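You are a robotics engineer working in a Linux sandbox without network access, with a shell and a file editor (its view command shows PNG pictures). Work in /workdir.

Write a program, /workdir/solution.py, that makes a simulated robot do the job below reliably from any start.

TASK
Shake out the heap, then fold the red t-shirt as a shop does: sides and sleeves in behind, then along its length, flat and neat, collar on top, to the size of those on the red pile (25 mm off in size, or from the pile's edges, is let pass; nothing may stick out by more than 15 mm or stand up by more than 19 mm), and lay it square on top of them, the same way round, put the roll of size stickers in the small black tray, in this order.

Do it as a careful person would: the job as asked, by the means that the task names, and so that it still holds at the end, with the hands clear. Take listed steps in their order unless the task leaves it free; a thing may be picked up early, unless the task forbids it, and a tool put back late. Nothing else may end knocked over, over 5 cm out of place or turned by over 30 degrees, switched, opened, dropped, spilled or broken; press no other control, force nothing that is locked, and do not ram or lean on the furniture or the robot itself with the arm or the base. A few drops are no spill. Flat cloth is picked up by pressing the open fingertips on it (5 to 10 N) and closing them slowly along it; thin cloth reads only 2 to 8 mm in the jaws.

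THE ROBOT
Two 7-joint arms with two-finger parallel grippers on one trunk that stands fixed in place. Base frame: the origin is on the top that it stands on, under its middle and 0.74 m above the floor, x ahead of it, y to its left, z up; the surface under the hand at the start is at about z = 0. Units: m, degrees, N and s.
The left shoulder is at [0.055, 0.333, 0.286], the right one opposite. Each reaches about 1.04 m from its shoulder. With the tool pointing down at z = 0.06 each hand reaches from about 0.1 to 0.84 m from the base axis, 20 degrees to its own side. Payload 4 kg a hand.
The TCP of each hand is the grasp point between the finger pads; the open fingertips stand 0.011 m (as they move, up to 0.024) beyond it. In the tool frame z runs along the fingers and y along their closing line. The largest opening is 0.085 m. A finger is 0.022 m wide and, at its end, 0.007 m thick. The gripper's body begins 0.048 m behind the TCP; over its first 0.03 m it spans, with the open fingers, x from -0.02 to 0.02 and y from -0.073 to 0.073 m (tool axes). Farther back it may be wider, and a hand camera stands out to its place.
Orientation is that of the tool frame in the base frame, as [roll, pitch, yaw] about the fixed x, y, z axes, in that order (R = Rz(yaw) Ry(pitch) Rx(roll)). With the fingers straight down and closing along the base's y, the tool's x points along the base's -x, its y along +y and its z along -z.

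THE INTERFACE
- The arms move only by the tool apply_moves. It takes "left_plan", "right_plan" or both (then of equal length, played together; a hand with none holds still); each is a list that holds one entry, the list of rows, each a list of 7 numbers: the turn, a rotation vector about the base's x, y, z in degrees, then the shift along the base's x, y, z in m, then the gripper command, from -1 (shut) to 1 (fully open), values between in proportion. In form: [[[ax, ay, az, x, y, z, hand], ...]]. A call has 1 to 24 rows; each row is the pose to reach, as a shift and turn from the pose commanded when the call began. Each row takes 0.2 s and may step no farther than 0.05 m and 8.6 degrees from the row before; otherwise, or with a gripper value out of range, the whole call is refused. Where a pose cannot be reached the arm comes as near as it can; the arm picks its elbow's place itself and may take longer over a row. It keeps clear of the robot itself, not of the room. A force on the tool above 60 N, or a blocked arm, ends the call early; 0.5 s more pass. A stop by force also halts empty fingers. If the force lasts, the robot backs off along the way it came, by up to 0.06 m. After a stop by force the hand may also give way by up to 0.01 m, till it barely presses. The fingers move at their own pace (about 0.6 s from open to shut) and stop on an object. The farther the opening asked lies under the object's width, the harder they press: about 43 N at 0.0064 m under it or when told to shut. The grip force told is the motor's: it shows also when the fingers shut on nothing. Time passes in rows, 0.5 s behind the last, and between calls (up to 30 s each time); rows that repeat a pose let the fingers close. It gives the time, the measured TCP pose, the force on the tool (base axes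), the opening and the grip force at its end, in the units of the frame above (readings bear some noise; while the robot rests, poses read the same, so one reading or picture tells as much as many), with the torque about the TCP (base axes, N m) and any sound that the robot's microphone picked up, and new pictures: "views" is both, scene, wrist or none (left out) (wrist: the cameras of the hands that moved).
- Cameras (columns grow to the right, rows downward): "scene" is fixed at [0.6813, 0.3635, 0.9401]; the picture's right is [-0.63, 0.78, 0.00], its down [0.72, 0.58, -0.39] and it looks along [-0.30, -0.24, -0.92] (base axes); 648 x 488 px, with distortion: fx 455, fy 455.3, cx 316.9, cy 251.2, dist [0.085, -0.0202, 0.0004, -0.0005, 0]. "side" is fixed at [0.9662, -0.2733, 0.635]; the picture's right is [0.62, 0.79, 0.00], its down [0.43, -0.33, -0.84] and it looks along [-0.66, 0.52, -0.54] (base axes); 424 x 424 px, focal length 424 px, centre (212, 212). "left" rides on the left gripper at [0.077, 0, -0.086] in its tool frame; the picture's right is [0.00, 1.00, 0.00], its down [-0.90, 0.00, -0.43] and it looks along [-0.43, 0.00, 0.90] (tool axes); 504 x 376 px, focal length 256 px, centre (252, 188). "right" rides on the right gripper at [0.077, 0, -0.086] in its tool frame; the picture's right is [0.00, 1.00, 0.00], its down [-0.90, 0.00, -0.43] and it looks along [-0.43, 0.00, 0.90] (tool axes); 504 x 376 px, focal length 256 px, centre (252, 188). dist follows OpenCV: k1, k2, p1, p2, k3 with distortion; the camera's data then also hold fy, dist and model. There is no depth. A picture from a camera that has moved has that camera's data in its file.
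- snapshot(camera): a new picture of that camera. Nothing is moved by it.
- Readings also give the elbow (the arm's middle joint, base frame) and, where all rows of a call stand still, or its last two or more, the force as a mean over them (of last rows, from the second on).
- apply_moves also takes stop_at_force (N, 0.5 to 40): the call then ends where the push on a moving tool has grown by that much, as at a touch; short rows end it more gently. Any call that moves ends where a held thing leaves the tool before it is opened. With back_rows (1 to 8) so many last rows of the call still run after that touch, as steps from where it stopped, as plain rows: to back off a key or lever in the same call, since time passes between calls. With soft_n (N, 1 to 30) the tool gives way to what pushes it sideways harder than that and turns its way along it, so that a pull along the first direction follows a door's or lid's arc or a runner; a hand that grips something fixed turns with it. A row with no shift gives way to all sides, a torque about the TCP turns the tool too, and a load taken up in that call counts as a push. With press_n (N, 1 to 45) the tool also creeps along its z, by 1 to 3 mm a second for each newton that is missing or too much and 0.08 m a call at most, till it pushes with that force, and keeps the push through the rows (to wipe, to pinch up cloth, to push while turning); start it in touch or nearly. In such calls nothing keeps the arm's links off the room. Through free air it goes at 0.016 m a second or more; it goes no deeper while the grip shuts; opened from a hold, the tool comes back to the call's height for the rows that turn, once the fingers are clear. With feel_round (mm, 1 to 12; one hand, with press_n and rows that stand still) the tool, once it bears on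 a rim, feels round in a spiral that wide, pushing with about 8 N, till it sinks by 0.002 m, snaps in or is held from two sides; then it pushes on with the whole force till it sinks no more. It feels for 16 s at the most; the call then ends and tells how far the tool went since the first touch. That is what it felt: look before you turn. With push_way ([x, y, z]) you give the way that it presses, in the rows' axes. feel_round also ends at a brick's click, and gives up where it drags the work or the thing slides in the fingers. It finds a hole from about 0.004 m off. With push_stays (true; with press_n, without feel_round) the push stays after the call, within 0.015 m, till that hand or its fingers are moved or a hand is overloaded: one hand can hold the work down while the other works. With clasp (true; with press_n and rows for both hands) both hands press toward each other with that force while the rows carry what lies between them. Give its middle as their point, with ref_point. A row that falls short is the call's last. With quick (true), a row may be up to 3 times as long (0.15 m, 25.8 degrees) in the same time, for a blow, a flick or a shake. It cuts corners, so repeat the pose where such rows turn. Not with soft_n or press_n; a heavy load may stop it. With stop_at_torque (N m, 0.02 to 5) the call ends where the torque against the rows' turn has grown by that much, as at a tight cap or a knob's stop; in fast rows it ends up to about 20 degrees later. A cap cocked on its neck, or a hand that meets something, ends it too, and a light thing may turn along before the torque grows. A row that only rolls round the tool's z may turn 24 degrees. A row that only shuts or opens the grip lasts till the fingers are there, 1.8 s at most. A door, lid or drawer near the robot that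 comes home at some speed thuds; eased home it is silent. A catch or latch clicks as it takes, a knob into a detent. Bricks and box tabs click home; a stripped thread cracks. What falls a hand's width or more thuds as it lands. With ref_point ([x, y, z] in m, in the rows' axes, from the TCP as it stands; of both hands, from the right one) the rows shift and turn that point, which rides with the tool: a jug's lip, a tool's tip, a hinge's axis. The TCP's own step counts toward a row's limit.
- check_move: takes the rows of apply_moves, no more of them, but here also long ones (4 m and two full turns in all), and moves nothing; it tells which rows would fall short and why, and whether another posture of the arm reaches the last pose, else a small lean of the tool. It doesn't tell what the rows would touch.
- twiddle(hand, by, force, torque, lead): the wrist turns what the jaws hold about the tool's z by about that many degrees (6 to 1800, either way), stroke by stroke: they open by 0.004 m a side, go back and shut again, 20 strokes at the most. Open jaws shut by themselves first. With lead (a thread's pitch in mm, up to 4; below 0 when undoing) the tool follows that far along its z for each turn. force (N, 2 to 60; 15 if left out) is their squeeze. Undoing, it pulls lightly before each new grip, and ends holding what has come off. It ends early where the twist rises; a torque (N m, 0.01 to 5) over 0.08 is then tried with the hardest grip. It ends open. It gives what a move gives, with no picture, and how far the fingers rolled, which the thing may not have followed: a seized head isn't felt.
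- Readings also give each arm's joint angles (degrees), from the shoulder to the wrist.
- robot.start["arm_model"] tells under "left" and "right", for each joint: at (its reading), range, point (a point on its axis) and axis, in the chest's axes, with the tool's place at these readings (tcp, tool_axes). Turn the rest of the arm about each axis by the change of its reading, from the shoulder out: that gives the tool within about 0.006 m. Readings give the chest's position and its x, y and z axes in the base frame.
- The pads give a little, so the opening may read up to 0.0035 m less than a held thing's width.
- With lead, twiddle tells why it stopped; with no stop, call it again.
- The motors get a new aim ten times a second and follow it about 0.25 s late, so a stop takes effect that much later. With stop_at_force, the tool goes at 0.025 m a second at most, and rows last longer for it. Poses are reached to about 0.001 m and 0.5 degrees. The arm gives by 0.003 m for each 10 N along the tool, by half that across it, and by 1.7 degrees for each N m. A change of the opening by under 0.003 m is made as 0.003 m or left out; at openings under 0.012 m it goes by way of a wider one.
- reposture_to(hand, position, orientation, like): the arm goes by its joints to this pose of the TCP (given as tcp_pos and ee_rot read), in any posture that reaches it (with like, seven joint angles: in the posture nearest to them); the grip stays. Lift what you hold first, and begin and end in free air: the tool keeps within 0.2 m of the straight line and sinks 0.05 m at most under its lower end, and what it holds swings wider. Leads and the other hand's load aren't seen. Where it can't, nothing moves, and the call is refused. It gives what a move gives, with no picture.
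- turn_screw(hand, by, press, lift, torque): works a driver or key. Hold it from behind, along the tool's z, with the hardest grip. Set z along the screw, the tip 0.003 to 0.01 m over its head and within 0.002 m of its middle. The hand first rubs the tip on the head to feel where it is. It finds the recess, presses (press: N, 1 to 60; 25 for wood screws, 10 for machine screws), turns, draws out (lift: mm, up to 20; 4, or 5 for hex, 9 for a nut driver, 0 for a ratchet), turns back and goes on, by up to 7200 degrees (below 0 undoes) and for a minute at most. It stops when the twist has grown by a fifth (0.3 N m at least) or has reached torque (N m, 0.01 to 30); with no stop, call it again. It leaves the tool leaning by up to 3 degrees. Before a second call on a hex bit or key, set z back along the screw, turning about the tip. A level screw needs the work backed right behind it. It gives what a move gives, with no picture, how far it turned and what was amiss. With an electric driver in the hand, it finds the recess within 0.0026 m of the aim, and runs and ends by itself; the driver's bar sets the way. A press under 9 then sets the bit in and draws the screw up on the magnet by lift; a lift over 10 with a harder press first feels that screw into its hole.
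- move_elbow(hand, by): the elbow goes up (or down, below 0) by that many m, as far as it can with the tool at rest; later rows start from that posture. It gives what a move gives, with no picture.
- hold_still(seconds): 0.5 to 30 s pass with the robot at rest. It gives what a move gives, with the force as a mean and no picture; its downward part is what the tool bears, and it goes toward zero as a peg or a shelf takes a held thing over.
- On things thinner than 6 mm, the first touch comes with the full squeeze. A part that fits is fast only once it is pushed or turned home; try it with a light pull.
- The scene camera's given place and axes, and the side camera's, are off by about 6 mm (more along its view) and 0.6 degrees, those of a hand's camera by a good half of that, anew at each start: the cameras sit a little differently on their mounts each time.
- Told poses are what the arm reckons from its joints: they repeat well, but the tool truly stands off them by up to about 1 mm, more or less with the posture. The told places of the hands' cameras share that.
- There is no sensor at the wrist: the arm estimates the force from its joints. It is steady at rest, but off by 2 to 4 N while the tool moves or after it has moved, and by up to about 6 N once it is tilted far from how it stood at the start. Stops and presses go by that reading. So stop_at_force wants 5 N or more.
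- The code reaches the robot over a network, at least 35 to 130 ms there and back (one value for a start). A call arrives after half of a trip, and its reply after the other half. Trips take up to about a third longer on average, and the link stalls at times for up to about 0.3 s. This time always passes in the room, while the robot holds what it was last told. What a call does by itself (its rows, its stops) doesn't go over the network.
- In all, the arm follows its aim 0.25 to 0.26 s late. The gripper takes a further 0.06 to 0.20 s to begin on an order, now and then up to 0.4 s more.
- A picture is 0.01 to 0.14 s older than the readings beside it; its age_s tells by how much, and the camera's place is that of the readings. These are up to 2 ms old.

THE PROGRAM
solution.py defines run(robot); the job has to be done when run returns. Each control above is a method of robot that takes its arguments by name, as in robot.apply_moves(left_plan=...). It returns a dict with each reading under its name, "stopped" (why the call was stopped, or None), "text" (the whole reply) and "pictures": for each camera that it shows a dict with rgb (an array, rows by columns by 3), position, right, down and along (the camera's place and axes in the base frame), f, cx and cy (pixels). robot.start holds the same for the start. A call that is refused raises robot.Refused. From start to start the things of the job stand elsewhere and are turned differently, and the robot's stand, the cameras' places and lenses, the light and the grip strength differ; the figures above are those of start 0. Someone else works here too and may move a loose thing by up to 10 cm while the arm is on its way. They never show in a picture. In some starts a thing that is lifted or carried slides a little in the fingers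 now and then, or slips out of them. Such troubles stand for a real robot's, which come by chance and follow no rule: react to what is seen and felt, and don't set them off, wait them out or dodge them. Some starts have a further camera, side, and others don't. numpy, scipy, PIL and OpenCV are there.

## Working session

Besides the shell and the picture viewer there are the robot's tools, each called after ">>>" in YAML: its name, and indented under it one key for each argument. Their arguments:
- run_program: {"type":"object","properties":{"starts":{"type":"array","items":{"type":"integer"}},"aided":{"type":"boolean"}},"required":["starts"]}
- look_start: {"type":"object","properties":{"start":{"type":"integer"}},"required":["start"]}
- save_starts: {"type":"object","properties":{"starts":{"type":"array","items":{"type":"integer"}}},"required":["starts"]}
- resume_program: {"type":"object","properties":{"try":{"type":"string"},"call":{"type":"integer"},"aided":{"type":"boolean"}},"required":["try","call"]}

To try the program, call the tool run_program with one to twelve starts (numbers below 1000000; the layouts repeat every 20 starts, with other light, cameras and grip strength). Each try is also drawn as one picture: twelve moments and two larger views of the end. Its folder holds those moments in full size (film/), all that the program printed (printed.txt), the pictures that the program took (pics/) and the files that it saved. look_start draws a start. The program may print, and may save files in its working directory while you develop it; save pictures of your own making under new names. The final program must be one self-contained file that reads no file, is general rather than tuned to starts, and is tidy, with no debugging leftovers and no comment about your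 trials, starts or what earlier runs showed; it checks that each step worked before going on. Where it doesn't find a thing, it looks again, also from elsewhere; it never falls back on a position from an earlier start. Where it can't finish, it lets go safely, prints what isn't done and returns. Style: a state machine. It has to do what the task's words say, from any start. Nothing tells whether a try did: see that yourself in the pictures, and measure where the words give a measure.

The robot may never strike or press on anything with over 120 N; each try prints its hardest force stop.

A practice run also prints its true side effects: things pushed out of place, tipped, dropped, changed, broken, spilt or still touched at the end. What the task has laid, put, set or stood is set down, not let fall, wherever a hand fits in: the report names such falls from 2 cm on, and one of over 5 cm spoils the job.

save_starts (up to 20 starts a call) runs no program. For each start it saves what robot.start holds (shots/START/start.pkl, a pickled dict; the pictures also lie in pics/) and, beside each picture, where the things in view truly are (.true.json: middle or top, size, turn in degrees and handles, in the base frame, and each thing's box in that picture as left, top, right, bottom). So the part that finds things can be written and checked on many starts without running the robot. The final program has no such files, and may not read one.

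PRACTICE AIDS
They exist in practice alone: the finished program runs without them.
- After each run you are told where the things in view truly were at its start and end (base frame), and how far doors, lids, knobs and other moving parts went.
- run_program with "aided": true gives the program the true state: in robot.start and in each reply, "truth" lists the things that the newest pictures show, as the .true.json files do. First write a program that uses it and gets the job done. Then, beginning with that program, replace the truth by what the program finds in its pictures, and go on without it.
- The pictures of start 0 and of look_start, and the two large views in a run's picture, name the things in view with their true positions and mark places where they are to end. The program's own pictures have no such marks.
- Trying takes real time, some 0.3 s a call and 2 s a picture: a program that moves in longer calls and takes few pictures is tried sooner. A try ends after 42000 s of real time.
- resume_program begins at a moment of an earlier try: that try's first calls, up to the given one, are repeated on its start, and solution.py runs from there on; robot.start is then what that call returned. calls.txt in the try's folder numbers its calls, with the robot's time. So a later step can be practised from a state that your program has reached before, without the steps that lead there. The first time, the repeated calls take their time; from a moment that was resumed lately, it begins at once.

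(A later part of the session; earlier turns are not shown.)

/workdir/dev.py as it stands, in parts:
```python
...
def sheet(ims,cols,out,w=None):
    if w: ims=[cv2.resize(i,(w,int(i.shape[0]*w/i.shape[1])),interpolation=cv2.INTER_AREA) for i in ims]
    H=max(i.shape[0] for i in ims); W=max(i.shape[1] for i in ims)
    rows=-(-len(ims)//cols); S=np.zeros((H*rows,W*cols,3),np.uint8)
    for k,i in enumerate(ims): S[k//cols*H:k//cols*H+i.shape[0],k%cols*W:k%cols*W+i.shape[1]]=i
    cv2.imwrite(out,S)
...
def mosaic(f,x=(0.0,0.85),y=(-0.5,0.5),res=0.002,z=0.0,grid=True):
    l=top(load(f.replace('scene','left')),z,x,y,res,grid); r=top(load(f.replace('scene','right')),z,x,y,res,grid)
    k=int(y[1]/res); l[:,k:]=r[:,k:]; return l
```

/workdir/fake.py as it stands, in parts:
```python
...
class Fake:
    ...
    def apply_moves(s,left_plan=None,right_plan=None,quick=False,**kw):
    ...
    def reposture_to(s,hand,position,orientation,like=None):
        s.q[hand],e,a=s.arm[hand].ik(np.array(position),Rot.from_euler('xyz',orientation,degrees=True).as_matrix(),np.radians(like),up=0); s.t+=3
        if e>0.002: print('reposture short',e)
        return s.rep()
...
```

View /workdir/pics/a.png

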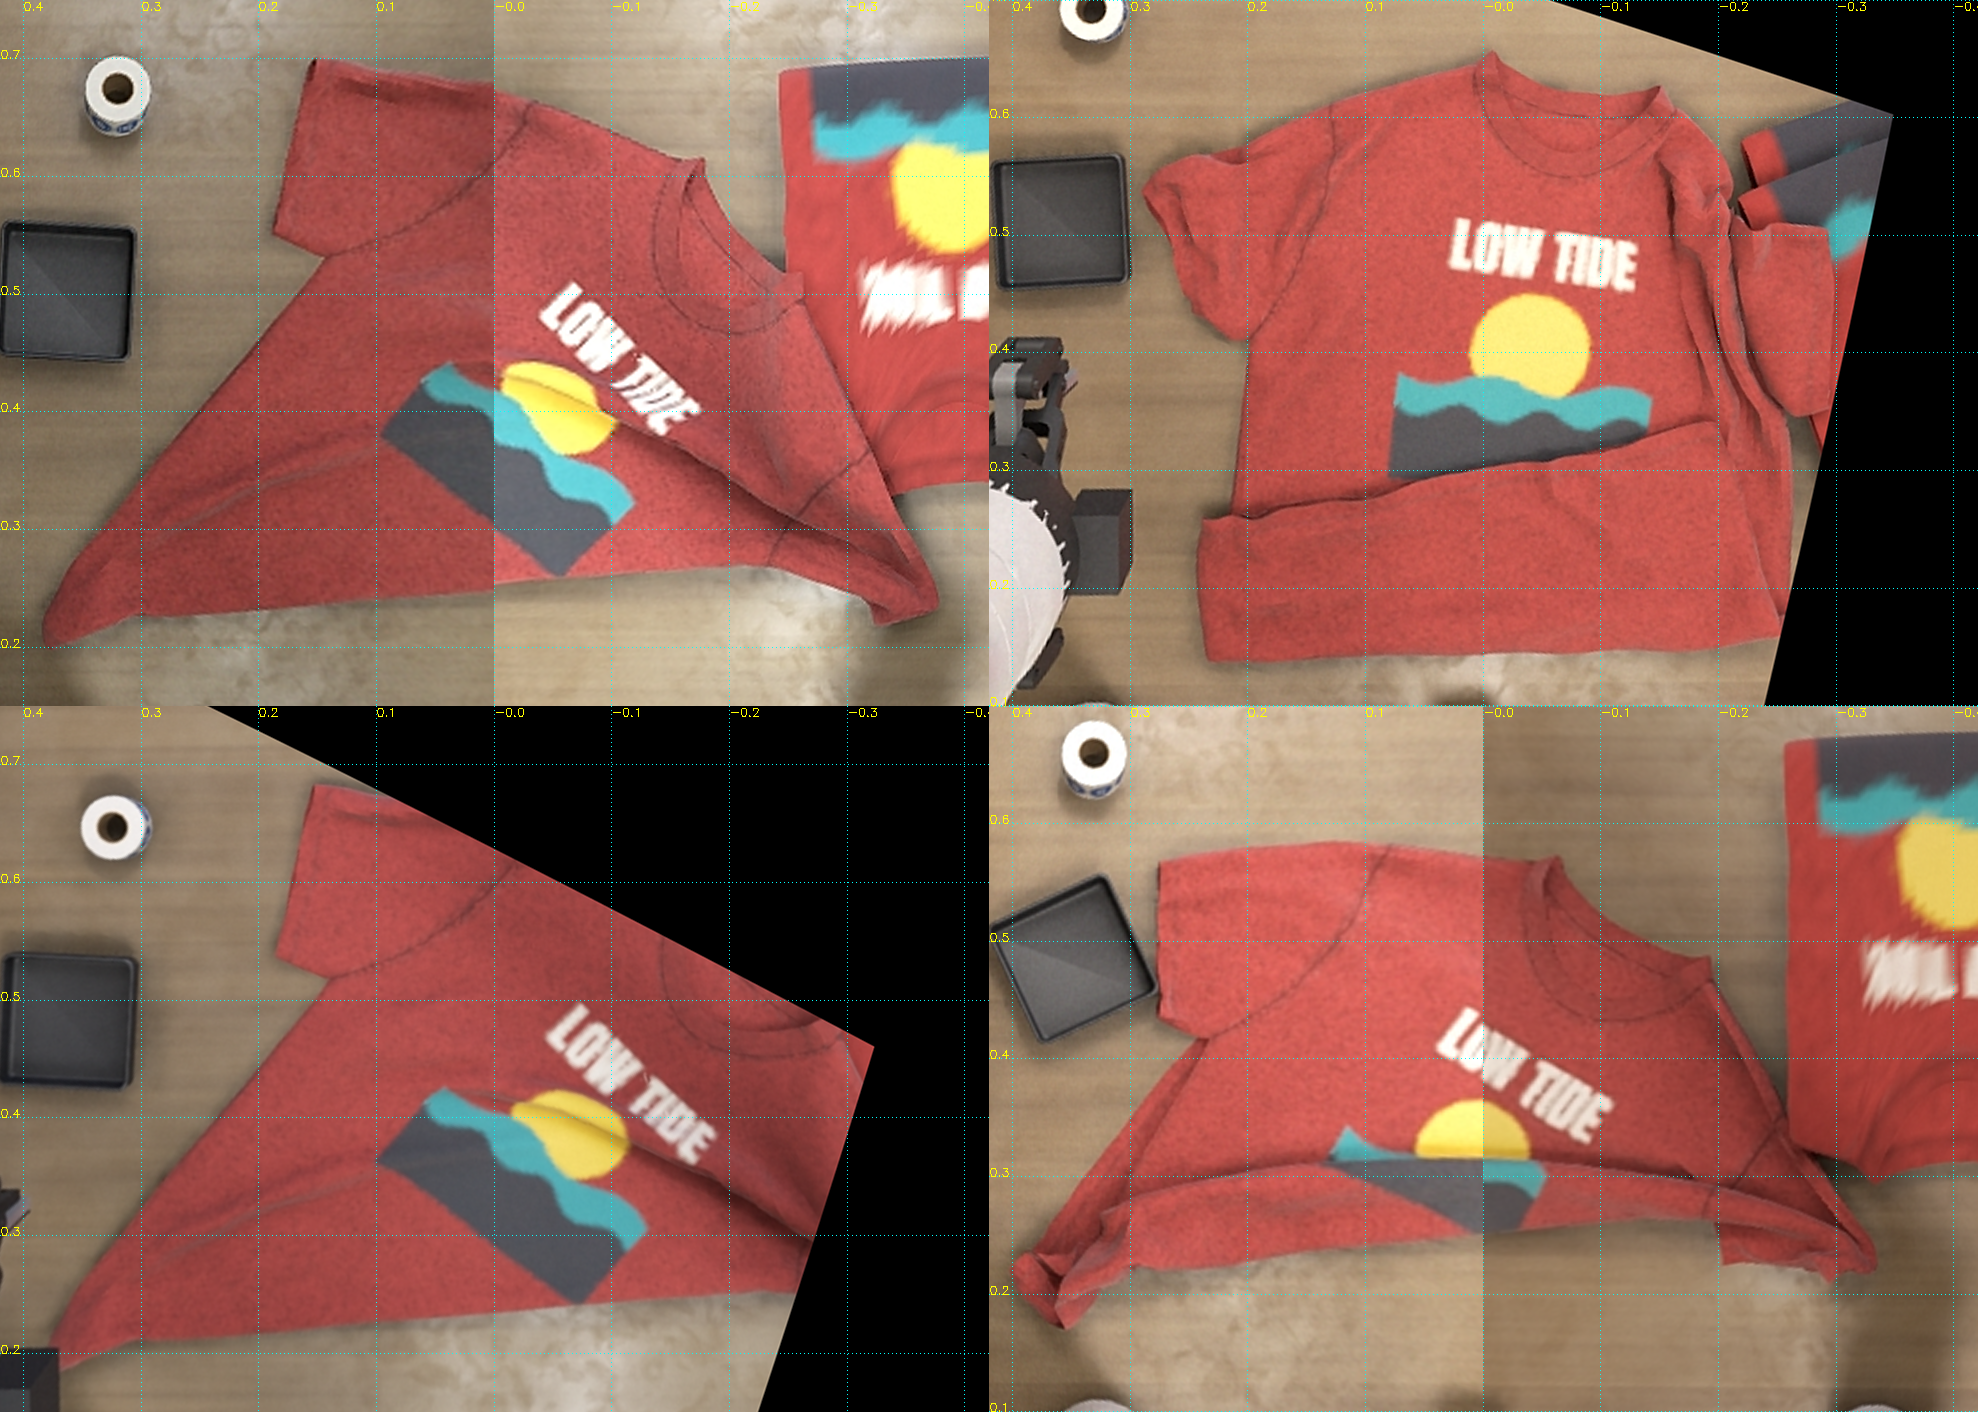

